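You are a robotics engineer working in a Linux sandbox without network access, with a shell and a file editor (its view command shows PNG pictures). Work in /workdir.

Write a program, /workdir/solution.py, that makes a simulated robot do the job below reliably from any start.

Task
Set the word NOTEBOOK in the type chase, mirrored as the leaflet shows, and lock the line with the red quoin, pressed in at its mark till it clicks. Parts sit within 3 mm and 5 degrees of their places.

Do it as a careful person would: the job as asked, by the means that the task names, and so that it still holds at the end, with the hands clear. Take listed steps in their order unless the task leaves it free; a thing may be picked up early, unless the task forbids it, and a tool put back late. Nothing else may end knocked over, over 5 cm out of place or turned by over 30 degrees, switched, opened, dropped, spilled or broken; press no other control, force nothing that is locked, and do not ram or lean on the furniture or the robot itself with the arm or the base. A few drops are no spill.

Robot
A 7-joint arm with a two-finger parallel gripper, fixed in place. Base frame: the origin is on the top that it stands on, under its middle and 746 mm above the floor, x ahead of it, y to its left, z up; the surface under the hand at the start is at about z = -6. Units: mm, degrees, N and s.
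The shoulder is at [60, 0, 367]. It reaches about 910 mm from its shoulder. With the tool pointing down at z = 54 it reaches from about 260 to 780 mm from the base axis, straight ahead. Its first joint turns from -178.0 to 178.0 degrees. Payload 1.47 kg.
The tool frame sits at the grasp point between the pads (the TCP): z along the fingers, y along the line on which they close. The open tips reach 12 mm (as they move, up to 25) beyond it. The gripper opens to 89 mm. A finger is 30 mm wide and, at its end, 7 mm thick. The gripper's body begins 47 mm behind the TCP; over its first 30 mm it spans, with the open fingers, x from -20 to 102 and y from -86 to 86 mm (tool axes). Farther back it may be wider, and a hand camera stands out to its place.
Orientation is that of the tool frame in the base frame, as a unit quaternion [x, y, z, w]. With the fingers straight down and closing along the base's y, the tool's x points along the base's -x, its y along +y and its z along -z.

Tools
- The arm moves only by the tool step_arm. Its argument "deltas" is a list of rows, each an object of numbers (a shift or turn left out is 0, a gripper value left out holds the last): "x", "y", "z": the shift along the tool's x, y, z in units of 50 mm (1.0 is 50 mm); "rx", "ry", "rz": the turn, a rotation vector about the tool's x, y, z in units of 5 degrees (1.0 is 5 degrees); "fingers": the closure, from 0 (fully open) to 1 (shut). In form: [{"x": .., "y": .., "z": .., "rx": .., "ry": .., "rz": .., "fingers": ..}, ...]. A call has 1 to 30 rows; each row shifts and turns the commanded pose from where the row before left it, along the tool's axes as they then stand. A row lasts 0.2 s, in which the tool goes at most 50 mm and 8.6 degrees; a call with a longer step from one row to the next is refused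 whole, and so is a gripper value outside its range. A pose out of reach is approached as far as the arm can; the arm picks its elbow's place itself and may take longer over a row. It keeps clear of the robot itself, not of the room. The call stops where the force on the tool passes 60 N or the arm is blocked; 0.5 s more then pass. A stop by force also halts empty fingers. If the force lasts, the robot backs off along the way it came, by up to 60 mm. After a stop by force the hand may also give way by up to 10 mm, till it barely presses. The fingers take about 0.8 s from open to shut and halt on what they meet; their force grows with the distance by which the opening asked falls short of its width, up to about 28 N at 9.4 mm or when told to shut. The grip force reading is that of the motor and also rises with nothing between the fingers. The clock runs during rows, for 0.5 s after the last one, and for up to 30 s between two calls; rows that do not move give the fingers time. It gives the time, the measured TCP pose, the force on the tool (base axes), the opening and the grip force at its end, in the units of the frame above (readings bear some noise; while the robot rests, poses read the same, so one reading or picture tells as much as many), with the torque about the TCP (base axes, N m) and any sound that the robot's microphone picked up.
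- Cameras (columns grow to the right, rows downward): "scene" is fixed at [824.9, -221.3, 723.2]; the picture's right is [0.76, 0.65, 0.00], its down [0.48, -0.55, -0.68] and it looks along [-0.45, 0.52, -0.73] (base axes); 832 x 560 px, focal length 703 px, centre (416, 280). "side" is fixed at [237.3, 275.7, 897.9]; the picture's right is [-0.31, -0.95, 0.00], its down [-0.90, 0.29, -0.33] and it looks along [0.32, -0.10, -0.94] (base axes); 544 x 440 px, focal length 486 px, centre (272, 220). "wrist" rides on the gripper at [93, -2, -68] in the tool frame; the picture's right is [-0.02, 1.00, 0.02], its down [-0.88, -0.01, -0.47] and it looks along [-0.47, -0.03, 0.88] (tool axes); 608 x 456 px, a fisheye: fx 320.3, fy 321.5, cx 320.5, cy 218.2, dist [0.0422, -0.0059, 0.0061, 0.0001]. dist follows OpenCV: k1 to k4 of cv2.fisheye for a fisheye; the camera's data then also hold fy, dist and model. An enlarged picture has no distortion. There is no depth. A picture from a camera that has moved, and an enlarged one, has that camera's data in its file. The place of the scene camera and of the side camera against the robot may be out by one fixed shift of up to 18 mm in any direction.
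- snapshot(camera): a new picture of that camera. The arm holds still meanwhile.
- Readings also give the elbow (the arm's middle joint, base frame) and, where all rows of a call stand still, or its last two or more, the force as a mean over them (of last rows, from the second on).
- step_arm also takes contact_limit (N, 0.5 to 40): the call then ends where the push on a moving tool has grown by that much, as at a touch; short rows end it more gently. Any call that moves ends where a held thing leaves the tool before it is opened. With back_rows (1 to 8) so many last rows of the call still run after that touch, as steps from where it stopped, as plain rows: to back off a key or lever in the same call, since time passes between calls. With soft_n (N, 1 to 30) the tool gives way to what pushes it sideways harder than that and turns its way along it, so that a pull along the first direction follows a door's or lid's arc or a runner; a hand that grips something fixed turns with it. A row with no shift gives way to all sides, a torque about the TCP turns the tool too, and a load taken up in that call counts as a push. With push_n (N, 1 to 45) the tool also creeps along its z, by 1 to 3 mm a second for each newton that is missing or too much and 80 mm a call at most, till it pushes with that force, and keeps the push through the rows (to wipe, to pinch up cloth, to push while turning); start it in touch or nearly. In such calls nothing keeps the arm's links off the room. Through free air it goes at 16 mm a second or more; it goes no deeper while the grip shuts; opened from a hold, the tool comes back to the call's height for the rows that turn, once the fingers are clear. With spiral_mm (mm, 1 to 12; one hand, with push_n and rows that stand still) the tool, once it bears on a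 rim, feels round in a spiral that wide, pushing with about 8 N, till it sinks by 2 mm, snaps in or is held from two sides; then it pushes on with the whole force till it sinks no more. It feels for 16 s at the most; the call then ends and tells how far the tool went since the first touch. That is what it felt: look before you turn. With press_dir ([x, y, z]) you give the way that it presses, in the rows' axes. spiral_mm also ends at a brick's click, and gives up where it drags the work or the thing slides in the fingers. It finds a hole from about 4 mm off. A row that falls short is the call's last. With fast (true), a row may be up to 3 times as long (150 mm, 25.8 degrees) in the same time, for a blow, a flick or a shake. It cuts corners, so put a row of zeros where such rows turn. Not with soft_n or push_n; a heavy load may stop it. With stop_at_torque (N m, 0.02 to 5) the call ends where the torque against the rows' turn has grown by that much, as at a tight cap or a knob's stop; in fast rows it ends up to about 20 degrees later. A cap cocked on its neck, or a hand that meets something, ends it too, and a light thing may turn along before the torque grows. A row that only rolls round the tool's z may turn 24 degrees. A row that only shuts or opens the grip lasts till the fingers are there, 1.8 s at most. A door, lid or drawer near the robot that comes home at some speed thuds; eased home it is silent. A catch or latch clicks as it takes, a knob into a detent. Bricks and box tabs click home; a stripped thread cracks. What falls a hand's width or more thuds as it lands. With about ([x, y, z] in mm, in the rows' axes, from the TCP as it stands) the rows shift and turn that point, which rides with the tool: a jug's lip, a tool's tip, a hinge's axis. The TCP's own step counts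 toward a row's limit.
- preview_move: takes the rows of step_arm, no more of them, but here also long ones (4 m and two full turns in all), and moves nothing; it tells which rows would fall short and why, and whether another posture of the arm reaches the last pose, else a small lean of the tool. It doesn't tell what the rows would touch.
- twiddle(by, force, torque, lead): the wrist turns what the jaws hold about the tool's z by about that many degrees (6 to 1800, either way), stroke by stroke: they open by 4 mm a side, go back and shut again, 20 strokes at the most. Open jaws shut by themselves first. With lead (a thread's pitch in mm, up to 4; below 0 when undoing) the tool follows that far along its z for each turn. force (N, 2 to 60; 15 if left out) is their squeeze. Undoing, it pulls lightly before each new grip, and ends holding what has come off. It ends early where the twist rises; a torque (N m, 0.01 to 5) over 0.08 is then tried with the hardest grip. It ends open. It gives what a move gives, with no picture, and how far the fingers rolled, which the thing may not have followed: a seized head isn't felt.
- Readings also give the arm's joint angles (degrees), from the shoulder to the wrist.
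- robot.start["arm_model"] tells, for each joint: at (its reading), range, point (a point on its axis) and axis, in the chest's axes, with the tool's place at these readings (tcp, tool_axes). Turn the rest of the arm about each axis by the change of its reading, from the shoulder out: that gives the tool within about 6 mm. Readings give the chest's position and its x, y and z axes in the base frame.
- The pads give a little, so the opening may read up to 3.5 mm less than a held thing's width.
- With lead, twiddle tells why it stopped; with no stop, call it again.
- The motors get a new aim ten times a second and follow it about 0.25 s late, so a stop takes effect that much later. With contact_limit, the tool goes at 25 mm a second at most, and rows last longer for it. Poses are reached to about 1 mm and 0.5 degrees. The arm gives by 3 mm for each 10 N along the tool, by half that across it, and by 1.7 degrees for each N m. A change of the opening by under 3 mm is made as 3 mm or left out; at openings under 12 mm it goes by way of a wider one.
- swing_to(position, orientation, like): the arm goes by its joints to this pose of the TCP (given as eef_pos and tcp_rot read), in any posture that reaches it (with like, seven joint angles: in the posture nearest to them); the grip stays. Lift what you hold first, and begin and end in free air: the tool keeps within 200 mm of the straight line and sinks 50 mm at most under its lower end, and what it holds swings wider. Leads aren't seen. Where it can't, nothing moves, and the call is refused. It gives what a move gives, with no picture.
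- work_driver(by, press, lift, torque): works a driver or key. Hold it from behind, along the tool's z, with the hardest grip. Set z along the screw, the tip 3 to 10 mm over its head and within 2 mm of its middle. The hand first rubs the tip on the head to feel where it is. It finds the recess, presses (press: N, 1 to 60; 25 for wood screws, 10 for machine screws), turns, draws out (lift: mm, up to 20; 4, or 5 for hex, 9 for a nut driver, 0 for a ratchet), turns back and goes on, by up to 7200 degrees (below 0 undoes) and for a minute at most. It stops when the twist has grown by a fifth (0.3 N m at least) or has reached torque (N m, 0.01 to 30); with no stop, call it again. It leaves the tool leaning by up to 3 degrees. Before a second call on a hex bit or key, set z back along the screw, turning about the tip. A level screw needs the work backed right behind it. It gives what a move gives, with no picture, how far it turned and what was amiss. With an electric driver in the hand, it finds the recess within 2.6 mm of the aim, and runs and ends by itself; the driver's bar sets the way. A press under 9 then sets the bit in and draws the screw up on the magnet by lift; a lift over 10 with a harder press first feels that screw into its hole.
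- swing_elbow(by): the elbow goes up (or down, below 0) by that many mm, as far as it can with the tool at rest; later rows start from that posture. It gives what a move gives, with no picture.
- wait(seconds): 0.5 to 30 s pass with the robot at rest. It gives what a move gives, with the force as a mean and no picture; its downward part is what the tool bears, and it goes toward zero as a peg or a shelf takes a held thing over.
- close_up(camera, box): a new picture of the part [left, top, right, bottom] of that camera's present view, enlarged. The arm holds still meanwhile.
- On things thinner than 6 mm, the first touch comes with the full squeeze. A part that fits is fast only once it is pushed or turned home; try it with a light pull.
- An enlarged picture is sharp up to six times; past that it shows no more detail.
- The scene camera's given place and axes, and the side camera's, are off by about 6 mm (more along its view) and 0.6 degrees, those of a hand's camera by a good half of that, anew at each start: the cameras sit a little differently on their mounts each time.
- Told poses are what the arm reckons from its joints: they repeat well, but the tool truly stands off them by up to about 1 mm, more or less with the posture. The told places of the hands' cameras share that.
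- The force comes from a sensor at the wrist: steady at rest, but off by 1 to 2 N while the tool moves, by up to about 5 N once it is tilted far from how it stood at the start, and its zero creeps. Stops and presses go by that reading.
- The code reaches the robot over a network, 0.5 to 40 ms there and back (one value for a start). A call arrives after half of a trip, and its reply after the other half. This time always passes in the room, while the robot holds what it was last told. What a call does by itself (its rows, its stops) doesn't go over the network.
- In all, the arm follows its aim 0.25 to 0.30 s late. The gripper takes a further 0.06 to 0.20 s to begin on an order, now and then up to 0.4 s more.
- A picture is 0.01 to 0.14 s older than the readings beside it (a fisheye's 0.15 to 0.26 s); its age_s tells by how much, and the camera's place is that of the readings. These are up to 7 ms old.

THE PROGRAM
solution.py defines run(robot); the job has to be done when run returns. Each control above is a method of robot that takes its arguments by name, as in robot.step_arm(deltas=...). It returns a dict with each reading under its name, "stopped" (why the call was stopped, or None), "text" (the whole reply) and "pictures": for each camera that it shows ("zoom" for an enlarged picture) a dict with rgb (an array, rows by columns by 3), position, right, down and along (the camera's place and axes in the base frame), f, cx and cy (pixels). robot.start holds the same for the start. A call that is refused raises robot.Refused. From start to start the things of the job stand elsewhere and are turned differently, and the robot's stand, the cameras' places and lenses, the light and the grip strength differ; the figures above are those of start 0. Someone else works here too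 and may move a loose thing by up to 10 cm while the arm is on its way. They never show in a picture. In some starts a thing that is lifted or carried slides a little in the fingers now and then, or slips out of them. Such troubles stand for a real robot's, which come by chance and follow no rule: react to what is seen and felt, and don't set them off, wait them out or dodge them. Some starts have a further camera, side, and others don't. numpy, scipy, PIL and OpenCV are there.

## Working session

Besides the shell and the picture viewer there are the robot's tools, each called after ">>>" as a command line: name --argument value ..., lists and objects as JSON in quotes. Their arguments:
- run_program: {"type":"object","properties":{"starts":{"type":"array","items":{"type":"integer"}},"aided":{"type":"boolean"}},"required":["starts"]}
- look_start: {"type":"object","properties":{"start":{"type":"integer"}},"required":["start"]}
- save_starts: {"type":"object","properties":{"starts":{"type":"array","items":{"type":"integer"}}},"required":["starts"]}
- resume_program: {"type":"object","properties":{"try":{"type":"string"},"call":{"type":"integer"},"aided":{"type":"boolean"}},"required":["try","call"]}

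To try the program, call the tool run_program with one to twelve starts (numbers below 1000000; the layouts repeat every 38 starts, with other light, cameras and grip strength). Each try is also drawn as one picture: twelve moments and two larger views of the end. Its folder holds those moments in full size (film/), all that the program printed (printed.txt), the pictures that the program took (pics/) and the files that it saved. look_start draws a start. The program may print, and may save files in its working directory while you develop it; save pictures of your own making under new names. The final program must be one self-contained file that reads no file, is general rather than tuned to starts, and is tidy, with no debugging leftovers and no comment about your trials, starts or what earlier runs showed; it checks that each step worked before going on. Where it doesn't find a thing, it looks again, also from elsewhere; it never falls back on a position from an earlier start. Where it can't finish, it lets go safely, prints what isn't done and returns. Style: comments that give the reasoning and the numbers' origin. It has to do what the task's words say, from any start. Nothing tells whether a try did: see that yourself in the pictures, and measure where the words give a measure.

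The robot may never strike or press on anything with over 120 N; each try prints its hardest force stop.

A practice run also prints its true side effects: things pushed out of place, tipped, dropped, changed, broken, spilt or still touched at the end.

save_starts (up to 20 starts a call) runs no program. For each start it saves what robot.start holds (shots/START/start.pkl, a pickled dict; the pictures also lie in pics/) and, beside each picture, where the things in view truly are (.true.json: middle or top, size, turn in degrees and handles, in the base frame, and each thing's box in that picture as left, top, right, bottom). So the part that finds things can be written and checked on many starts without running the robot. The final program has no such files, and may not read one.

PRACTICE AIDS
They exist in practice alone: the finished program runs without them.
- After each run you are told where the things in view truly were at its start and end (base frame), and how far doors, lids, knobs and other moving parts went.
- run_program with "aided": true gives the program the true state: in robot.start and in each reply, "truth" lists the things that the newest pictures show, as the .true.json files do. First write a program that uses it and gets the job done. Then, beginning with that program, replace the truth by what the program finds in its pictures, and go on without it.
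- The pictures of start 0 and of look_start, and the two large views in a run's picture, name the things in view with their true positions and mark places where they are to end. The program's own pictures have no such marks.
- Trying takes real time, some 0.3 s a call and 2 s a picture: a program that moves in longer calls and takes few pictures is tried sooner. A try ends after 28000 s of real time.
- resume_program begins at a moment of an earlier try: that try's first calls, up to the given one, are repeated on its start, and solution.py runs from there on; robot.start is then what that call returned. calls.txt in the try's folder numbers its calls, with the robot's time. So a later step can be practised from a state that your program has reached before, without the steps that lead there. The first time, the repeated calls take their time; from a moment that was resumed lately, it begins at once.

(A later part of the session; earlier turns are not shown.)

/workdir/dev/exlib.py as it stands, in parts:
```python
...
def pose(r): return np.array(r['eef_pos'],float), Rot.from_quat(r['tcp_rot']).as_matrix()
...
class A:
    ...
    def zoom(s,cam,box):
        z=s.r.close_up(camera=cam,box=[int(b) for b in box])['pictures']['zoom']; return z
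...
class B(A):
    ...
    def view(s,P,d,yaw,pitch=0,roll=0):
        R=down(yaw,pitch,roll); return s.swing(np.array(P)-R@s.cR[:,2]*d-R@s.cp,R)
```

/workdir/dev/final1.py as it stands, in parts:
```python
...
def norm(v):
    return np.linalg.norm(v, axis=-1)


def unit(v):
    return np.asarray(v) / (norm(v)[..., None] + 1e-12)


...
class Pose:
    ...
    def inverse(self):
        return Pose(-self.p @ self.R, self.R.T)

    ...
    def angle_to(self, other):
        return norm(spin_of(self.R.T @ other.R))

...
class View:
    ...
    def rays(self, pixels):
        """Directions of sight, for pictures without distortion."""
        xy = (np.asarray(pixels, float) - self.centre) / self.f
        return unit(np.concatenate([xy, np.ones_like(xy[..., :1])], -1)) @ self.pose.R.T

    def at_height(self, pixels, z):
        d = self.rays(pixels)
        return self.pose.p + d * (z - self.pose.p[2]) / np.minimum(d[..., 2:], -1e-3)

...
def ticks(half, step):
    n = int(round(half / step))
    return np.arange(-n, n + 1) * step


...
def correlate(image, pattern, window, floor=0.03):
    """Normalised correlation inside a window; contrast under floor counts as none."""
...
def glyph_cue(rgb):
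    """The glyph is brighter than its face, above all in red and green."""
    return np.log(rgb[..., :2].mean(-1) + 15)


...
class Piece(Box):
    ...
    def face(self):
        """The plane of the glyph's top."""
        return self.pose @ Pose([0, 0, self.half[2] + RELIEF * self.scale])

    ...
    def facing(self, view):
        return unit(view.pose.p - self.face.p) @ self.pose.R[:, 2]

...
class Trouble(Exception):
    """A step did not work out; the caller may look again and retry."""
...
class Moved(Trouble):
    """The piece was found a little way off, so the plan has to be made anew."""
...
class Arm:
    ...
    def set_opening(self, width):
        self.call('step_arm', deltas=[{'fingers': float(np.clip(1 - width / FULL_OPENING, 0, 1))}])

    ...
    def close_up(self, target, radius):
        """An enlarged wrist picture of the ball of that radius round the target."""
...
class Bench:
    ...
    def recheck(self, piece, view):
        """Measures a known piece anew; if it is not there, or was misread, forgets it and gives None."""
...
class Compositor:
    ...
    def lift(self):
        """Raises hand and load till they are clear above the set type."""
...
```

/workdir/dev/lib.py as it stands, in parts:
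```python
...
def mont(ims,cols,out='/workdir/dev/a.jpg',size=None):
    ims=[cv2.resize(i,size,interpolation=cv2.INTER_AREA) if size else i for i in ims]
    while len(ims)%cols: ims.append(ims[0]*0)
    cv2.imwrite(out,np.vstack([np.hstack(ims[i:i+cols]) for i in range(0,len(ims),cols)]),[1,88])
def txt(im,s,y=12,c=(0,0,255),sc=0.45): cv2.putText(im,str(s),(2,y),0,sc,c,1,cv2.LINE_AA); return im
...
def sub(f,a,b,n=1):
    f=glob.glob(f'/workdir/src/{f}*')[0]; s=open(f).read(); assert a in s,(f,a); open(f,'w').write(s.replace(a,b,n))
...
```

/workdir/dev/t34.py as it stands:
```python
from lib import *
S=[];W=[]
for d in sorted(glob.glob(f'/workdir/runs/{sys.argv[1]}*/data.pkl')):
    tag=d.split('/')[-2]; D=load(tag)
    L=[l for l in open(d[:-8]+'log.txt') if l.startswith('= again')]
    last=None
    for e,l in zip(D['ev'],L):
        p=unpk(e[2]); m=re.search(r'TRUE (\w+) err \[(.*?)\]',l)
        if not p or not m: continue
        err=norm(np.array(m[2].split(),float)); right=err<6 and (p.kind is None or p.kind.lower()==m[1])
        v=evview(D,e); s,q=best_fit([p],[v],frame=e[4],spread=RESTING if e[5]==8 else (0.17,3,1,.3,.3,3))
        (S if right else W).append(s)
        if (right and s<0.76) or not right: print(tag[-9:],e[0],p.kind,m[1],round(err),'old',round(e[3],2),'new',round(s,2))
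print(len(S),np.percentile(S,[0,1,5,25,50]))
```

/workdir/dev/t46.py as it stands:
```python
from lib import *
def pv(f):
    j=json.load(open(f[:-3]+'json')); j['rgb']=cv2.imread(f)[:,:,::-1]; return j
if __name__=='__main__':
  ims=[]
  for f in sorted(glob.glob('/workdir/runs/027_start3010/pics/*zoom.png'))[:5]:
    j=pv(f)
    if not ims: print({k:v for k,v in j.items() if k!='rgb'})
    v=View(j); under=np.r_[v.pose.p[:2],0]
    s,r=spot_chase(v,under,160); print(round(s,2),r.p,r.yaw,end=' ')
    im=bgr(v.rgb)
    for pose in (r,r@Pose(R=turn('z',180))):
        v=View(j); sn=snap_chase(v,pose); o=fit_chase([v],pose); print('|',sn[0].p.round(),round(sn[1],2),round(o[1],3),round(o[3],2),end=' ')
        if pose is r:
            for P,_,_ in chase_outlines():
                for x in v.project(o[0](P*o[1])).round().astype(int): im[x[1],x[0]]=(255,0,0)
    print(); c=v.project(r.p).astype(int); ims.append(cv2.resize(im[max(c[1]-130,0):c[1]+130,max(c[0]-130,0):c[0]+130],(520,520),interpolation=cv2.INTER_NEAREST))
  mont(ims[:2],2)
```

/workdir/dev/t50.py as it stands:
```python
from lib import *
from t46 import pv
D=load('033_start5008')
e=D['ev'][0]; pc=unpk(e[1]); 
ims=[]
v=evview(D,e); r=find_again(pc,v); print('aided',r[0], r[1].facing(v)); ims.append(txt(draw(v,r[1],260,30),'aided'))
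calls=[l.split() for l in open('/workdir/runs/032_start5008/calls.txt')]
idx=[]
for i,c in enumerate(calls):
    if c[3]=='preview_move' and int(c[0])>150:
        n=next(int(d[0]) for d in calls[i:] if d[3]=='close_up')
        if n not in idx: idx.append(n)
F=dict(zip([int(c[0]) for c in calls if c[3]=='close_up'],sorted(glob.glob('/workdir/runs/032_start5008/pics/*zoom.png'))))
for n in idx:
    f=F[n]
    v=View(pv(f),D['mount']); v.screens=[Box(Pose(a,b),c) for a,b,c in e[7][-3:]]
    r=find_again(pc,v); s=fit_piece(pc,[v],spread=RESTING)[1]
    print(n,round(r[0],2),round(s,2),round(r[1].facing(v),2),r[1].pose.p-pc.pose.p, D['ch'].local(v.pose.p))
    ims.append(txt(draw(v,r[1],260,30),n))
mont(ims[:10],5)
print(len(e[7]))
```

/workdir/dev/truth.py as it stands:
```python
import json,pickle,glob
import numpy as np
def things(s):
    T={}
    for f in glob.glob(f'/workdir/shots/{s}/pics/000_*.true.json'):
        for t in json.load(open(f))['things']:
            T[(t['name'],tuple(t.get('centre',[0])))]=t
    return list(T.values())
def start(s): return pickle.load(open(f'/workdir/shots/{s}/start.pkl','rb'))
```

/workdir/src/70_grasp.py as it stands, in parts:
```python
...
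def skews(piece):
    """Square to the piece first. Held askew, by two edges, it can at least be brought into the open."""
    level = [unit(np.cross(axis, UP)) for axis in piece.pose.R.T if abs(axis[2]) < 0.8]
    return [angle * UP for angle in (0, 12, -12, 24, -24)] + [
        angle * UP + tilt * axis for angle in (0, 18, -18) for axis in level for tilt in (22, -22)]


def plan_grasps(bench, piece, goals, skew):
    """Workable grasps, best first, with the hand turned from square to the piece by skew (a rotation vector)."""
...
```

```bash
cd /workdir/dev && sed -n 80,131p ../src/20_view.py | grep -n -A14 "def correlate"; grep -n -A14 "def hides" ../src/10_geom.py; grep -n -B1 -A16 "def close_up" ../src/50_arm.py; time python t34.py 03[13] > old34.txt; tail -30 old34.txt
```

```text
93:    def hides(self, eye, points, margin=0):
94-        """Which points it covers, grown by margin, for someone looking from eye."""
95-        start = self.pose.local(points)
96-        way = self.pose.local(eye) - start
97-        share = (np.multiply.outer(BOTH, self.half + margin)[:, None] - start) / np.where(way == 0, 1e-9, way)
98-        return np.maximum(share.min(0).max(-1), 0) < np.minimum(share.max(0).min(-1), 1)
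99-
100-    def gap(self, p, R, middles, halves):
101-        """For each frame (p, R): the least gap to the cuboids fixed in it, by separating axes."""
102-        mine = self.pose.R.T @ R
103-        theirs = np.broadcast_to(np.eye(3), mine.shape)
104-        crossed = np.cross(mine[:, :, None], theirs[:, None]).reshape(-1, 9, 3)
105-        axes = unit(np.concatenate([mine, theirs, crossed + 1e-6], 1))
106-        middle = (self.pose.p - p)[:, :, None]
107-        apart = abs(axes @ (R.transpose(0, 2, 1) @ middle) - axes @ middles.T)
305-
306:    def close_up(self, target, radius):
307-        """An enlarged wrist picture of the ball of that radius round the target."""
308-        self.settle()
309-        camera = self.tool @ self.eye
310-        middle = self.lens.project(target, camera)
311-        half = max(self.lens.f[0] * np.arctan(radius / norm(target - camera.p)), 40)
312-        middle = np.clip(middle, 20, self.lens.size - 20)
313-        box = np.r_[np.maximum(middle - half, 0), np.minimum(middle + half, self.lens.size)]
314-        view = View(self.robot.close_up(camera='wrist', box=box.astype(int).tolist())['pictures']['zoom'], self.mount)
315-        finger = self.opening / 2 + np.array([0, 7])
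316-        view.screens = [Box.spanning(self.tool, 14.5 * BOTH, sorted(side * finger), (-45, TIP - 1)) for side in BOTH]
317-        return view
318-
319-    def point_camera(self, target, eyes, obstacles, heading=None):
320-        """Brings the camera to the first workable one of the places eyes, with the target in sight.
321-
322-        heading, if given, is the way in which the camera should stand out from the hand.
937 [0.78 0.84 0.87 0.93 0.97]
real	0m12.555s
user	0m12.560s
sys	0m0.124s
```

```bash
cd /workdir/dev && grep -n -A14 "^def correlate" ../src/*.py | cut -d- -f3- ; grep -n "at_height" ../src/*.py; grep -n "facing" ../src/*.py | cut -c1-170
```

```text
../src/30_chase.py:44:def correlate(image, pattern, window, floor=0.03):
    """Normalised correlation inside a window; contrast under floor counts as none."""
    window = (window / window.sum()).astype(np.float32)
    pattern = pattern - (pattern * window).sum()
    pattern = (pattern * window / np.sqrt((pattern ** 2 * window).sum())).astype(np.float32)
    image = image - image.mean()
    mean, square = (cv2.matchTemplate(i, window, cv2.TM_CCORR) for i in (image, image ** 2))
    return cv2.matchTemplate(image, pattern, cv2.TM_CCORR) / np.sqrt(np.maximum(square - mean ** 2, 0) + floor ** 2)


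def chase_outlines():
    """The chase's sharpest outlines, each with the cue that is higher inside it."""
    def bright(rgb):
        return rgb.mean(-1) / 100

../src/20_view.py:35:    def at_height(self, pixels, z):
../src/40_pieces.py:140:    def facing(self, view):
../src/40_pieces.py:184:        if piece.kind in WIDTH and piece.at(pose).facing(view) > 0.3:
../src/40_pieces.py:275:    views = [view for view in views if piece.kind in WIDTH and piece.facing(view) > 0.35]
../src/40_pieces.py:278:    weights = [piece.facing(view) - 0.3 for view in views]
../src/40_pieces.py:298:        rivals = match_glyphs(max(views, key=piece.facing), piece.face, 7)[:5]
../src/40_pieces.py:328:        view = max(views, key=side.facing)
../src/40_pieces.py:329:        if side.facing(view) > 0.4:
../src/60_bench.py:212:            return max(map(side.facing, views))
```

```bash
cd /workdir/dev && python - <<'E'
from lib import sub
sub('20','''    def at_height(self, pixels, z):
        d = self.rays(pixels)
        return self.pose.p + d * (z - self.pose.p[2]) / np.minimum(d[..., 2:], -1e-3)

''','')
sub('40','''    def facing(self, view):
        return unit(view.pose.p - self.face.p) @ self.pose.R[:, 2]
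''','''    def facing(self, view):
        """How much of the face shows: 1 if it is square to the camera and nothing hides it."""
        spots = self.face(self.half * list(itertools.product(ticks(0.8, 0.4), ticks(0.8, 0.4), [0])))
        return unit(view.pose.p - self.face.p) @ self.pose.R[:, 2] * (1 - view.hidden(spots).mean())
''')
sub('40','''        return float(correlate(glyph_cue(rgb), pattern, bare | (pattern > 0.5), floor=0.05)[0, 0])
''','''        window = bare | (pattern > 0.5)
        hidden = view.hidden(self.face(np.pad(grid[window] * step - 13, ((0, 0), (0, 1))) * self.scale))
        window[window] = ~hidden
        return float(correlate(glyph_cue(rgb), pattern, window, floor=0.05)[0, 0]) if hidden.mean() < 0.7 else 0.0
''')
sub('30','np.sqrt((pattern ** 2 * window).sum()))','np.sqrt((pattern ** 2 * window).sum() + 1e-9))')
sub('80','''        self.locked = False

''','''        self.locked = False
        self.misses = []        # the tool's poses for the grasps that came to nothing

''')
sub('80','''        arm, bench = self.arm, self.bench
        for skew in skews(piece):
            for grasp in plan_grasps(bench, piece, [] if skew.any() else goals, skew)[:24]:
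                tool = grasp.square @ grasp.hold
''','''        def doubted(grasp):     # what has failed may fail again, so other grasps get their turn
            alike = [norm(grasp.tool.p - miss.p) < 25 and grasp.tool.angle_to(miss) < 40 for miss in self.misses]
            return grasp.cost + 1.5 * sum(alike)

        arm, bench = self.arm, self.bench
        for skew in skews(piece):
            for grasp in sorted(plan_grasps(bench, piece, [] if skew.any() else goals, skew), key=doubted)[:24]:
                tool = grasp.tool
''')
sub('80','''        arm.set_opening(grasp.opening)
        seen = bench.recheck(piece, arm.close_up(piece.pose.p, 38))
        if seen is None:
            raise Trouble(f'{piece.name} is not where it was')
        if norm(seen.pose.p - piece.pose.p) > 2 or seen.pose.angle_to(piece.pose) > 4:
            raise Moved()
        tool = seen.pose @ piece.pose.inverse() @ grasp.square @ grasp.hold
''','''        arm.set_opening(grasp.opening)
        seen = bench.recheck(piece, arm.close_up(piece.pose.p, 38))
        if seen and (norm(seen.pose.p - piece.pose.p) > 2 or seen.pose.angle_to(piece.pose) > 4):
            raise Moved()
        self.misses.append(grasp.tool)      # till the fingers hold it
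        if seen is None:
            raise Trouble(f'{piece.name} is not where it was')
        tool = seen.pose @ piece.pose.inverse() @ grasp.tool
''')
sub('80','''        arm.load = load
        self.lift()
''','''        arm.load = load
        self.misses.pop()
        self.lift()
''')
sub('70','''    cost: float

''','''    cost: float

    @property
    def tool(self):
        return self.square @ self.hold

''')
sub('80',"for _ in range(80):     # nine parts of up to three moves each, and twice as many for mishaps","for _ in range(110):    # nine parts of up to three moves each, and thrice as many for mishaps")
sub('80',"troubles[-1]) > 9:        #","troubles[-1]) > 14:       #")
E
python t50.py; time python t34.py 03[13]; python - <<'E'
import numpy as np
w=np.array([True,False,True,True]); h=np.array([True,False,True]); w[w]=~h; print(w)
E
```

```text
aided 0.9347826086956522 -0.23404481803842375
160 0.82 0.82 0.32 [-0.11  0.13  0.18] [ 5.02 41.62 56.6 ]
217 0.83 0.83 0.32 [-0.07  0.1   0.2 ] [ 4.73 41.07 56.5 ]
271 0.82 0.82 0.32 [-0.15  0.07  0.17] [ 5.39 42.24 56.31]
321 0.82 0.82 0.32 [-0.34  0.13  0.15] [ 4.71 41.79 56.82]
377 0.83 0.83 0.32 [ 0.06 -0.08  0.25] [ 5.04 40.79 56.8 ]
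427 0.82 0.82 0.32 [0.08 0.21 0.19] [ 4.97 42.3  56.71]
477 0.83 0.83 0.32 [ 0.   -0.11  0.18] [ 4.73 41.29 56.2 ]
528 0.83 0.83 0.32 [0.11 0.2  0.22] [ 4.76 40.58 56.59]
578 0.86 0.86 0.32 [-0.12 -0.21  0.2 ] [ 5.04 40.88 57.23]
628 0.82 0.82 0.32 [0.13 0.06 0.21] [ 5.13 41.42 56.19]
5
937 [0.78 0.84 0.87 0.93 0.97]
[False False  True False]
real	0m15.143s
user	0m15.220s
sys	0m0.108s
```

```bash
cd /workdir/dev && python - <<'E'
from lib import sub
sub('40','''        window = bare | (pattern > 0.5)
        hidden = view.hidden(self.face(np.pad(grid[window] * step - 13, ((0, 0), (0, 1))) * self.scale))
        window[window] = ~hidden
''','''        hidden = view.hidden(self.face(np.pad(grid.reshape(-1, 2) * step - 13, ((0, 0), (0, 1))) * self.scale))
        window = (bare | (pattern > 0.5)) & ~hidden.reshape(face.shape)
''')
E
python t34.py 03[13]; cd /workdir && cat src/*.py > solution.py && python -c "import solution" && rm -rf __pycache__ && awk 'length>120' solution.py; python -m pyflakes solution.py 2>&1 | head; cp solution.py dev/final2.py
```

```text
937 [0.78 0.84 0.87 0.93 0.97]
python3.13: No module named pyflakes
```

>>> run_program --starts '[5014,5015,5016,5017,5018,5019,5020,5021,5022,5023,5024,5025]'

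```text
start 5014: the program ran to its end; ended at 757 s after 592 calls; force stops 0; side effects: none; picture: runs/034_start5014/film.png
truly, at the start (base frame, mm): letter n type middle [375.0, -397.0, 9.0], turned 172.0 degrees; letter o type middle [444.0, -627.0, 9.0], turned 46.0 degrees; letter t type middle [274.0, -689.0, 5.0], turned 93.0 degrees; letter e type middle [289.0, -102.0, 19.0], turned -87.0 degrees; letter b type middle [456.0, -80.0, 9.0], turned 168.0 degrees; letter o type middle [393.0, -655.0, 19.0], turned -166.0 degrees; letter o type middle [328.0, -507.0, 19.0], turned 114.0 degrees; letter k type middle [328.0, -143.0, 19.0], turned 162.0 degrees; locking quoin middle [439.0, -310.0, 6.0], turned 5.0 degrees; letter l type middle [292.0, -199.0, 20.0], turned -89.0 degrees; letter d type middle [356.0, -198.0, 19.0], turned -89.0 degrees; letter p type middle [297.0, -584.0, 20.0], turned -84.0 degrees; letter a type middle [354.0, -102.0, 19.0], turned -89.0 degrees; leaflet middle [571.0, -379.0, 128.0], turned -90.0 degrees
truly, at the end (base frame, mm): letter n type middle [298.0, -433.0, 31.0], turned -89.0 degrees; letter o type middle [296.0, -352.0, 31.0], turned -89.0 degrees; letter t type middle [297.0, -398.0, 31.0], turned -89.0 degrees; letter e type middle [297.0, -384.0, 31.0], turned -89.0 degrees; letter b type middle [296.0, -370.0, 31.0], turned -89.0 degrees; letter o type middle [296.0, -334.0, 31.0], turned -89.0 degrees; letter o type middle [297.0, -415.0, 31.0], turned 91.0 degrees; letter k type middle [296.0, -316.0, 31.0], turned -89.0 degrees; locking quoin middle [295.0, -299.0, 37.0], turned 91.0 degrees; letter l type middle [292.0, -199.0, 20.0], turned -89.0 degrees; letter d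 type middle [356.0, -198.0, 19.0], turned -89.0 degrees; letter a type middle [354.0, -102.0, 19.0], turned -89.0 degrees; letter p type middle [297.0, -584.0, 20.0], turned -84.0 degrees; leaflet middle [571.0, -379.0, 128.0], turned -90.0 degrees
Looking again: the fingers did not shut squarely on N.
Looking again: O slipped out of the fingers.
NOTEBOOK is set and the quoin has clicked home.

start 5015: the program ran to its end; ended at 1278 s after 1074 calls; force stops 0; side effects: none; picture: runs/034_start5015/film.png
truly, at the start (base frame, mm): letter n type middle [472.0, -29.0, 6.0], turned -83.0 degrees; letter o type middle [656.0, -99.0, 6.0], turned -15.0 degrees; letter t type middle [661.0, -273.0, 2.0], turned 41.0 degrees; letter e type middle [194.0, 81.0, 16.0], turned -39.0 degrees; letter b type middle [324.0, 178.0, 6.0], turned -42.0 degrees; letter o type middle [697.0, -221.0, 4.0], turned 133.0 degrees; letter o type middle [501.0, -137.0, 17.0], turned 80.0 degrees; letter k type middle [248.0, 78.0, 16.0], turned -24.0 degrees; locking quoin middle [414.0, 17.0, 2.0], turned -60.0 degrees; letter p type middle [563.0, -223.0, 16.0], turned -39.0 degrees; letter l type middle [268.0, 20.0, 15.0], turned -39.0 degrees
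truly, at the end (base frame, mm): letter n type middle [453.0, -129.0, 29.0], turned 141.0 degrees; letter o type middle [373.0, -63.0, 29.0], turned 141.0 degrees; letter t type middle [425.0, -107.0, 29.0], turned -39.0 degrees; letter e type middle [413.0, -97.0, 29.0], turned -39.0 degrees; letter b type middle [401.0, -87.0, 29.0], turned -39.0 degrees; letter o type middle [387.0, -76.0, 29.0], turned -39.0 degrees; letter o type middle [439.0, -118.0, 29.0], turned -39.0 degrees; letter k type middle [358.0, -52.0, 29.0], turned -39.0 degrees; locking quoin middle [344.0, -40.0, 36.0], turned 141.0 degrees; letter d type middle [309.0, 69.0, 15.0], turned -39.0 degrees; letter l type middle [268.0, 20.0, 15.0], turned -39.0 degrees; leaflet middle [579.0, 137.0, 128.0], turned -39.0 degrees; letter p type middle [563.0, -223.0, 16.0], turned -39.0 degrees; letter a type middle [235.0, 130.0, 16.0], turned -39.0 degrees
Looking again: N slipped out of the fingers.
Looking again: N slipped out of the fingers.
Looking again: N slipped out of the fingers.
Looking again: O slipped out of the fingers.
Looking again: the fingers did not shut squarely on a block.
Looking again: the fingers did not shut squarely on a block.
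Looking again: O slipped out of the fingers.
NOTEBOOK is set and the quoin has clicked home.

start 5016: the program ran to its end; ended at 770 s after 601 calls; force stops 0; side effects: none; picture: runs/034_start5016/film.png
truly, at the start (base frame, mm): letter n type middle [479.0, 286.0, 6.0], turned 69.0 degrees; letter o type middle [545.0, 275.0, 6.0], turned 60.0 degrees; letter t type middle [716.0, 198.0, 16.0], turned -84.0 degrees; letter e type middle [203.0, 208.0, 16.0], turned -5.0 degrees; letter b type middle [283.0, 337.0, 6.0], turned 158.0 degrees; letter o type middle [669.0, 330.0, 6.0], turned 16.0 degrees; letter o type middle [552.0, 213.0, 17.0], turned -168.0 degrees; letter k type middle [229.0, 168.0, 16.0], turned -106.0 degrees; locking quoin middle [393.0, 320.0, 3.0], turned -171.0 degrees; letter l type middle [298.0, 199.0, 15.0], turned -5.0 degrees; letter p type middle [679.0, 163.0, 16.0], turned -5.0 degrees
truly, at the end (base frame, mm): letter n type middle [535.0, 178.0, 29.0], turned -5.0 degrees; letter o type middle [516.0, 180.0, 29.0], turned -5.0 degrees; letter t type middle [499.0, 181.0, 29.0], turned -5.0 degrees; letter e type middle [484.0, 183.0, 29.0], turned -5.0 degrees; letter b type middle [468.0, 184.0, 29.0], turned -5.0 degrees; letter o type middle [431.0, 188.0, 29.0], turned -5.0 degrees; letter o type middle [451.0, 186.0, 29.0], turned 175.0 degrees; letter k type middle [413.0, 190.0, 29.0], turned -6.0 degrees; locking quoin middle [394.0, 191.0, 36.0], turned 175.0 degrees; letter l type middle [298.0, 199.0, 15.0], turned -5.0 degrees; letter d type middle [304.0, 262.0, 16.0], turned -5.0 degrees; letter a type middle [209.0, 271.0, 15.0], turned -5.0 degrees; letter p type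 middle [679.0, 163.0, 16.0], turned -5.0 degrees; leaflet middle [506.0, 480.0, 119.0], turned -5.0 degrees
Looking again: K slipped out of the fingers.
Looking again: K slipped out of the fingers.
NOTEBOOK is set and the quoin has clicked home.

start 5017: the program ran to its end; ended at 907 s after 709 calls; force stops 0; side effects: none; picture: runs/034_start5017/film.png
truly, at the start (base frame, mm): letter n type middle [628.0, 222.0, 5.0], turned -147.0 degrees; letter o type middle [657.0, 76.0, 15.0], turned -5.0 degrees; letter t type middle [809.0, 161.0, 5.0], turned -77.0 degrees; letter e type middle [182.0, 94.0, 15.0], turned -7.0 degrees; letter b type middle [252.0, 216.0, 5.0], turned 5.0 degrees; letter o type middle [722.0, 162.0, 5.0], turned -56.0 degrees; letter o type middle [562.0, 24.0, 10.0], turned -69.0 degrees; letter k type middle [204.0, 19.0, 4.0], turned 169.0 degrees; locking quoin middle [424.0, 177.0, 2.0], turned -175.0 degrees; leaflet middle [401.0, 348.0, 116.0], turned 2.0 degrees; letter d type middle [285.0, 146.0, 15.0], turned -7.0 degrees; letter a type middle [190.0, 157.0, 15.0], turned -7.0 degrees; letter l type middle [278.0, 83.0, 15.0], turned -7.0 degrees
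truly, at the end (base frame, mm): letter n type middle [511.0, 57.0, 27.0], turned 173.0 degrees; letter o type middle [430.0, 67.0, 27.0], turned -7.0 degrees; letter t type middle [477.0, 61.0, 27.0], turned -7.0 degrees; letter e type middle [463.0, 63.0, 27.0], turned -7.0 degrees; letter b type middle [448.0, 65.0, 27.0], turned -7.0 degrees; letter o type middle [412.0, 69.0, 27.0], turned -7.0 degrees; letter o type middle [494.0, 60.0, 27.0], turned -7.0 degrees; letter k type middle [394.0, 71.0, 27.0], turned -7.0 degrees; locking quoin middle [376.0, 73.0, 34.0], turned -7.0 degrees; letter d type middle [285.0, 146.0, 15.0], turned -7.0 degrees; letter l type middle [278.0, 83.0, 15.0], turned -7.0 degrees; leaflet middle [401.0, 348.0, 116.0], turned 2.0 degrees; letter p type middle [657.0, 38.0, 15.0], turned -7.0 degrees; letter a type middle [190.0, 157.0, 15.0], turned -7.0 degrees
Looking again: T slipped out of the fingers.
Looking again: the fingers did not shut squarely on K.
Looking again: K slipped out of the fingers.
NOTEBOOK is set and the quoin has clicked home.

start 5018: the simulator could not run this start; take another

start 5019: the program ran to its end; ended at 602 s after 465 calls; force stops 0; side effects: none; picture: runs/034_start5019/film.png
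truly, at the start (base frame, mm): letter n type middle [663.0, 291.0, 4.0], turned 53.0 degrees; letter o type middle [704.0, 168.0, 14.0], turned 13.0 degrees; letter t type middle [746.0, 51.0, 4.0], turned 20.0 degrees; letter e type middle [225.0, 64.0, 4.0], turned 47.0 degrees; letter b type middle [251.0, 253.0, 14.0], turned -6.0 degrees; letter o type middle [725.0, 266.0, 3.0], turned 4.0 degrees; letter o type middle [499.0, 255.0, 4.0], turned -140.0 degrees; letter k type middle [223.0, 210.0, 14.0], turned -16.0 degrees; locking quoin middle [545.0, 282.0, 1.0], turned 120.0 degrees
truly, at the end (base frame, mm): letter n type middle [522.0, 161.0, 25.0], turned -6.0 degrees; letter o type middle [445.0, 170.0, 25.0], turned -6.0 degrees; letter t type middle [489.0, 165.0, 25.0], turned -6.0 degrees; letter e type middle [476.0, 166.0, 25.0], turned -6.0 degrees; letter b type middle [461.0, 167.0, 25.0], turned -6.0 degrees; letter o type middle [428.0, 171.0, 25.0], turned -6.0 degrees; letter o type middle [505.0, 163.0, 25.0], turned 174.0 degrees; letter k type middle [411.0, 173.0, 25.0], turned -6.0 degrees; locking quoin middle [394.0, 175.0, 31.0], turned 174.0 degrees; letter l type middle [290.0, 183.0, 15.0], turned -6.0 degrees; letter d type middle [299.0, 247.0, 14.0], turned -6.0 degrees; letter a type middle [203.0, 258.0, 16.0], turned -6.0 degrees; letter p type middle [672.0, 143.0, 15.0], turned -6.0 degrees; leaflet middle [442.0, 459.0, 124.0], turned -5.0 degrees
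Looking again: T is not where it was.
NOTEBOOK is set and the quoin has clicked home.

start 5020: the program ran to its end; ended at 681 s after 522 calls; force stops 0; side effects: none; picture: runs/034_start5020/film.png
truly, at the start (base frame, mm): letter n type middle [569.0, 445.0, 3.0], turned 61.0 degrees; letter o type middle [634.0, 452.0, 3.0], turned -144.0 degrees; letter t type middle [718.0, 330.0, 2.0], turned 93.0 degrees; letter e type middle [142.0, 258.0, 13.0], turned 5.0 degrees; letter b type middle [146.0, 432.0, 3.0], turned 136.0 degrees; letter o type middle [729.0, 387.0, 1.0], turned -79.0 degrees; letter o type middle [425.0, 190.0, 3.0], turned 130.0 degrees; letter k type middle [190.0, 262.0, 13.0], turned 5.0 degrees; locking quoin middle [440.0, 376.0, -1.0], turned -91.0 degrees; letter p type middle [615.0, 300.0, 13.0], turned 10.0 degrees; letter l type middle [241.0, 267.0, 13.0], turned 15.0 degrees
truly, at the end (base frame, mm): letter n type middle [469.0, 289.0, 24.0], turned 5.0 degrees; letter o type middle [390.0, 282.0, 24.0], turned 5.0 degrees; letter t type middle [436.0, 286.0, 24.0], turned 5.0 degrees; letter e type middle [422.0, 285.0, 24.0], turned 5.0 degrees; letter b type middle [407.0, 284.0, 24.0], turned 5.0 degrees; letter o type middle [373.0, 281.0, 24.0], turned 5.0 degrees; letter o type middle [452.0, 288.0, 24.0], turned -175.0 degrees; letter k type middle [355.0, 279.0, 24.0], turned 5.0 degrees; locking quoin middle [338.0, 278.0, 30.0], turned -175.0 degrees; letter l type middle [241.0, 267.0, 13.0], turned 15.0 degrees; letter d type middle [232.0, 330.0, 14.0], turned 5.0 degrees; letter a type middle [136.0, 322.0, 13.0], turned 5.0 degrees; letter p type middle [615.0, 300.0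, 13.0], turned 10.0 degrees; leaflet middle [408.0, 572.0, 122.0], turned 5.0 degrees
NOTEBOOK is set and the quoin has clicked home.

start 5021: the program ran to its end; ended at 607 s after 465 calls; force stops 0; side effects: none; picture: runs/034_start5021/film.png
truly, at the start (base frame, mm): letter n type middle [636.0, 283.0, 16.0], turned -150.0 degrees; letter o type middle [553.0, 306.0, 6.0], turned 27.0 degrees; letter t type middle [734.0, 214.0, 16.0], turned -15.0 degrees; letter e type middle [208.0, 200.0, 16.0], turned -2.0 degrees; letter b type middle [252.0, 347.0, 6.0], turned 162.0 degrees; letter o type middle [740.0, 298.0, 5.0], turned 1.0 degrees; letter o type middle [535.0, 228.0, 15.0], turned 15.0 degrees; letter k type middle [256.0, 198.0, 16.0], turned -2.0 degrees; locking quoin middle [451.0, 281.0, 2.0], turned -96.0 degrees; leaflet middle [453.0, 484.0, 119.0], turned -3.0 degrees; letter d type middle [307.0, 259.0, 16.0], turned -5.0 degrees; letter a type middle [210.0, 264.0, 16.0], turned -2.0 degrees; letter l type middle [304.0, 196.0, 15.0], turned -2.0 degrees
truly, at the end (base frame, mm): letter n type middle [537.0, 190.0, 27.0], turned 178.0 degrees; letter o type middle [520.0, 190.0, 27.0], turned -2.0 degrees; letter t type middle [503.0, 191.0, 27.0], turned -2.0 degrees; letter e type middle [489.0, 192.0, 27.0], turned -2.0 degrees; letter b type middle [474.0, 192.0, 27.0], turned -2.0 degrees; letter o type middle [440.0, 193.0, 27.0], turned -2.0 degrees; letter o type middle [458.0, 193.0, 27.0], turned -2.0 degrees; letter k type middle [422.0, 194.0, 27.0], turned -2.0 degrees; locking quoin middle [405.0, 195.0, 33.0], turned -2.0 degrees; letter l type middle [304.0, 196.0, 15.0], turned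 -2.0 degrees; letter d type middle [307.0, 259.0, 16.0], turned -5.0 degrees; letter a type middle [210.0, 264.0, 16.0], turned -2.0 degrees; leaflet middle [453.0, 484.0, 119.0], turned -3.0 degrees; letter p type middle [688.0, 181.0, 15.0], turned 0.0 degrees
NOTEBOOK is set and the quoin has clicked home.

start 5022: the program ran to its end; ended at 580 s after 440 calls; force stops 0; side effects: none; picture: runs/034_start5022/film.png
truly, at the start (base frame, mm): letter n type middle [639.0, 167.0, 13.0], turned -49.0 degrees; letter o type middle [606.0, 269.0, 3.0], turned 97.0 degrees; letter t type middle [783.0, 114.0, 13.0], turned 23.0 degrees; letter e type middle [231.0, 147.0, 13.0], turned -3.0 degrees; letter b type middle [307.0, 266.0, 0.0], turned 21.0 degrees; letter o type middle [838.0, 286.0, 3.0], turned 35.0 degrees; letter o type middle [670.0, 88.0, 13.0], turned -80.0 degrees; letter k type middle [275.0, 172.0, 13.0], turned 11.0 degrees; locking quoin middle [402.0, 238.0, 0.0], turned -101.0 degrees; leaflet middle [502.0, 424.0, 132.0], turned -3.0 degrees; letter d type middle [330.0, 206.0, 14.0], turned -3.0 degrees; letter l type middle [326.0, 142.0, 14.0], turned -3.0 degrees; letter a type middle [234.0, 211.0, 13.0], turned -3.0 degrees
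truly, at the end (base frame, mm): letter n type middle [558.0, 131.0, 24.0], turned -3.0 degrees; letter o type middle [541.0, 131.0, 24.0], turned 177.0 degrees; letter t type middle [525.0, 132.0, 24.0], turned -3.0 degrees; letter e type middle [511.0, 134.0, 24.0], turned -3.0 degrees; letter b type middle [497.0, 134.0, 24.0], turned -3.0 degrees; letter o type middle [463.0, 136.0, 24.0], turned -3.0 degrees; letter o type middle [480.0, 135.0, 24.0], turned 177.0 degrees; letter k type middle [446.0, 137.0, 24.0], turned -3.0 degrees; locking quoin middle [429.0, 138.0, 30.0], turned -3.0 degrees; letter l type middle [326.0, 142.0, 14.0], turned -3.0 degrees; letter d type middle [330.0, 206.0, 14.0], turned -3.0 degrees; letter a type middle [234.0, 211.0, 13.0], turned -3.0 degrees; letter p type middle [708.0, 120.0, 13.0], turned -3.0 degrees; leaflet middle [502.0, 424.0, 132.0], turned -3.0 degrees
NOTEBOOK is set and the quoin has clicked home.

start 5023: the program ran to its end; ended at 1292 s after 1141 calls; force stops 0; side effects: none; picture: runs/034_start5023/film.png
truly, at the start (base frame, mm): letter n type middle [453.0, 312.0, 6.0], turned 78.0 degrees; letter o type middle [631.0, 309.0, 6.0], turned -133.0 degrees; letter t type middle [673.0, 5.0, 6.0], turned 146.0 degrees; letter e type middle [217.0, 135.0, 16.0], turned 4.0 degrees; letter b type middle [245.0, 275.0, 6.0], turned 157.0 degrees; letter o type middle [738.0, 270.0, 16.0], turned -15.0 degrees; letter o type middle [474.0, 226.0, 6.0], turned 78.0 degrees; letter k type middle [266.0, 109.0, 16.0], turned -134.0 degrees; locking quoin middle [385.0, 211.0, 3.0], turned -112.0 degrees; letter l type middle [310.0, 143.0, 18.0], turned 10.0 degrees;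 letter d type middle [309.0, 206.0, 17.0], turned 4.0 degrees; letter p type middle [694.0, 168.0, 18.0], turned 4.0 degrees; letter a type middle [213.0, 199.0, 17.0], turned 4.0 degrees; leaflet middle [449.0, 451.0, 122.0], turned 6.0 degrees
truly, at the end (base frame, mm): letter n type middle [543.0, 160.0, 27.0], turned -176.0 degrees; letter o type middle [466.0, 154.0, 27.0], turned -175.0 degrees; letter t type middle [510.0, 157.0, 27.0], turned 4.0 degrees; letter e type middle [497.0, 157.0, 27.0], turned 4.0 degrees; letter b type middle [483.0, 156.0, 27.0], turned 5.0 degrees; letter o type middle [449.0, 153.0, 27.0], turned -175.0 degrees; letter o type middle [526.0, 159.0, 27.0], turned -176.0 degrees; letter k type middle [434.0, 136.0, 36.0], turned 5.0 degrees; locking quoin middle [416.0, 151.0, 33.0], turned -176.0 degrees; letter d type middle [309.0, 206.0, 17.0], turned 4.0 degrees; letter l type middle [310.0, 143.0, 18.0], turned 10.0 degrees; leaflet middle [449.0, 451.0, 122.0], turned 6.0 degrees; letter p type middle [694.0, 168.0, 18.0], turned 4.0 degrees; letter a type middle [213.0, 199.0, 17.0], turned 4.0 degrees; stamping foil roll middle [845.0, 433.0, 52.0], turned 31.0 degrees
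solution.py:304: RuntimeWarning: invalid value encountered in divide
  window = (window / window.sum()).astype(np.float32)
Looking again: the locked line does not look right.
Looking again: the locked line does not look right.
Looking again: the locked line does not look right.
Looking again: the locked line does not look right.
Looking again: the locked line does not look right.
Looking again: the locked line does not look right.
Looking again: the locked line does not look right.
Looking again: the locked line does not look right.
Looking again: the locked line does not look right.
Looking again: the locked line does not look right.
Looking again: the locked line does not look right.
Looking again: the locked line does not look right.
Looking again: the locked line does not look right.
Looking again: the locked line does not look right.
Gave up: the locked line does not look right. Not done: K, quoin.

start 5024: the program ran to its end; ended at 812 s after 616 calls; force stops 0; side effects: none; picture: runs/034_start5024/film.png
truly, at the start (base frame, mm): letter n type middle [453.0, 251.0, 11.0], turned 100.0 degrees; letter o type middle [665.0, 195.0, 21.0], turned -2.0 degrees; letter t type middle [712.0, 129.0, 21.0], turned -2.0 degrees; letter e type middle [186.0, 144.0, 21.0], turned -2.0 degrees; letter b type middle [232.0, 177.0, 21.0], turned 132.0 degrees; letter o type middle [728.0, 358.0, 11.0], turned -61.0 degrees; letter o type middle [601.0, 96.0, 21.0], turned -163.0 degrees; letter k type middle [215.0, 82.0, 10.0], turned -34.0 degrees; locking quoin middle [515.0, 291.0, 8.0], turned 73.0 degrees; letter l type middle [282.0, 141.0, 20.0], turned -2.0 degrees; letter p type middle [664.0, 131.0, 21.0], turned -2.0 degrees
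truly, at the end (base frame, mm): letter n type middle [522.0, 137.0, 35.0], turned 178.0 degrees; letter o type middle [434.0, 139.0, 35.0], turned -2.0 degrees; letter t type middle [485.0, 138.0, 35.0], turned -2.0 degrees; letter e type middle [469.0, 138.0, 35.0], turned -2.0 degrees; letter b type middle [453.0, 139.0, 35.0], turned -2.0 degrees; letter o type middle [414.0, 140.0, 35.0], turned 178.0 degrees; letter o type middle [503.0, 137.0, 35.0], turned 178.0 degrees; letter k type middle [394.0, 140.0, 35.0], turned -2.0 degrees; locking quoin middle [375.0, 141.0, 42.0], turned -2.0 degrees; letter l type middle [282.0, 141.0, 20.0], turned -2.0 degrees; letter d type middle [284.0, 205.0, 20.0], turned -2.0 degrees; letter a type middle [188.0, 208.0, 21.0], turned -2.0 degrees; letter p type middle [664.0, 131.0, 21.0], turned -2.0 degrees; leaflet middle [467.0, 426.0, 126.0], turned -1.0 degrees
Looking again: O slipped out of the fingers.
Looking again: K slipped out of the fingers.
NOTEBOOK is set and the quoin has clicked home.

start 5025: the program ran to its end; ended at 932 s after 733 calls; force stops 0; side effects: none; picture: runs/034_start5025/film.png
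truly, at the start (base frame, mm): letter n type middle [486.0, -239.0, 12.0], turned 141.0 degrees; letter o type middle [601.0, -314.0, 12.0], turned -42.0 degrees; letter t type middle [618.0, -450.0, 1.0], turned -135.0 degrees; letter e type middle [240.0, -43.0, 12.0], turned -48.0 degrees; letter b type middle [392.0, -5.0, 2.0], turned 10.0 degrees; letter o type middle [603.0, -364.0, 12.0], turned -60.0 degrees; letter o type middle [377.0, -305.0, 2.0], turned -159.0 degrees; letter k type middle [218.0, -97.0, 12.0], turned -167.0 degrees; locking quoin middle [517.0, -162.0, -1.0], turned 92.0 degrees; letter p type middle [558.0, -361.0, 13.0], turned -42.0 degrees; letter l type middle [275.0, -109.0, 13.0], turned -50.0 degrees; letter d type middle [315.0, -60.0, 12.0], turned -42.0 degrees; letter a type middle [243.0, 4.0, 13.0], turned -42.0 degrees
truly, at the end (base frame, mm): letter n type middle [448.0, -262.0, 24.0], turned 138.0 degrees; letter o type middle [389.0, -208.0, 24.0], turned -42.0 degrees; letter t type middle [423.0, -239.0, 24.0], turned -42.0 degrees; letter e type middle [413.0, -229.0, 24.0], turned -42.0 degrees; letter b type middle [402.0, -219.0, 24.0], turned -42.0 degrees; letter o type middle [375.0, -196.0, 24.0], turned 138.0 degrees; letter o type middle [436.0, -250.0, 24.0], turned 138.0 degrees; letter k type middle [362.0, -184.0, 24.0], turned -42.0 degrees; locking quoin middle [348.0, -173.0, 30.0], turned -42.0 degrees; letter l type middle [275.0, -109.0, 13.0], turned -50.0 degrees; letter d type middle [315.0, -60.0, 12.0], turned -42.0 degrees; leaflet middle [551.0, 32.0, 117.0], turned -41.0 degrees; letter a type middle [243.0, 4.0, 13.0], turned -42.0 degrees; letter p type middle [558.0, -361.0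, 13.0], turned -42.0 degrees
Looking again: N slipped out of the fingers.
Looking again: O slipped out of the fingers.
Looking again: quoin slipped out of the fingers.
NOTEBOOK is set and the quoin has clicked home.
```

```bash
cd /workdir/dev && cat > t51.py <<'E'
from lib import *
from t46 import pv
d='/workdir/runs/034_start5023'
calls=[l.split() for l in open(d+'/calls.txt')]
fs=sorted(glob.glob(d+'/pics/*zoom.png'),key=lambda f:int(os.path.basename(f).split('_')[0]))
F=dict(zip([int(c[0]) for c in calls if c[3]=='close_up'],fs))
last=max(int(c[0]) for c in calls if c[3]=='preview_move')
print(len(fs),last, ' '.join(c[0]+':'+c[3][:2] for c in calls[last-75:last+40]))
ns=[n for n in F if last-62<n<last+50]
ims=[txt(cv2.resize(cv2.imread(F[n]),(250,250),interpolation=cv2.INTER_AREA),n) for n in ns]
mont(ims[:18],6)
E
python t51.py
```

```text
331 356 282:st 283:st 284:sw 285:wa 286:cl 287:pr 288:st 289:st 290:st 291:wa 292:st 293:st 294:st 295:wa 296:cl 297:sw 298:pr 299:st 300:wa 301:cl 302:st 303:st 304:st 305:st 306:sw 307:wa 308:cl 309:pr 310:st 311:st 312:st 313:wa 314:st 315:st 316:st 317:wa 318:cl 319:sw 320:wa 321:cl 322:sw 323:pr 324:st 325:wa 326:cl 327:st 328:st 329:st 330:st 331:sw 332:sw 333:pr 334:wa 335:cl 336:st 337:st 338:st 339:st 340:st 341:wa 342:cl 343:sw 344:sw 345:pr 346:st 347:wa 348:cl 349:st 350:st 351:st 352:st 353:sw 354:wa 355:cl 356:pr 357:st 358:st 359:st 360:wa 361:st 362:st 363:wa 364:cl 365:sw 366:st 367:st 368:st 369:st 370:st 371:sw 372:wa 373:cl 374:sw 375:wa 376:cl 377:sw 378:wa 379:cl 380:sw 381:wa 382:cl 383:sw 384:wa 385:cl 386:sw 387:wa 388:cl 389:sw 390:wa 391:cl 392:sw 393:wa 394:cl 395:sw 396:wa
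```

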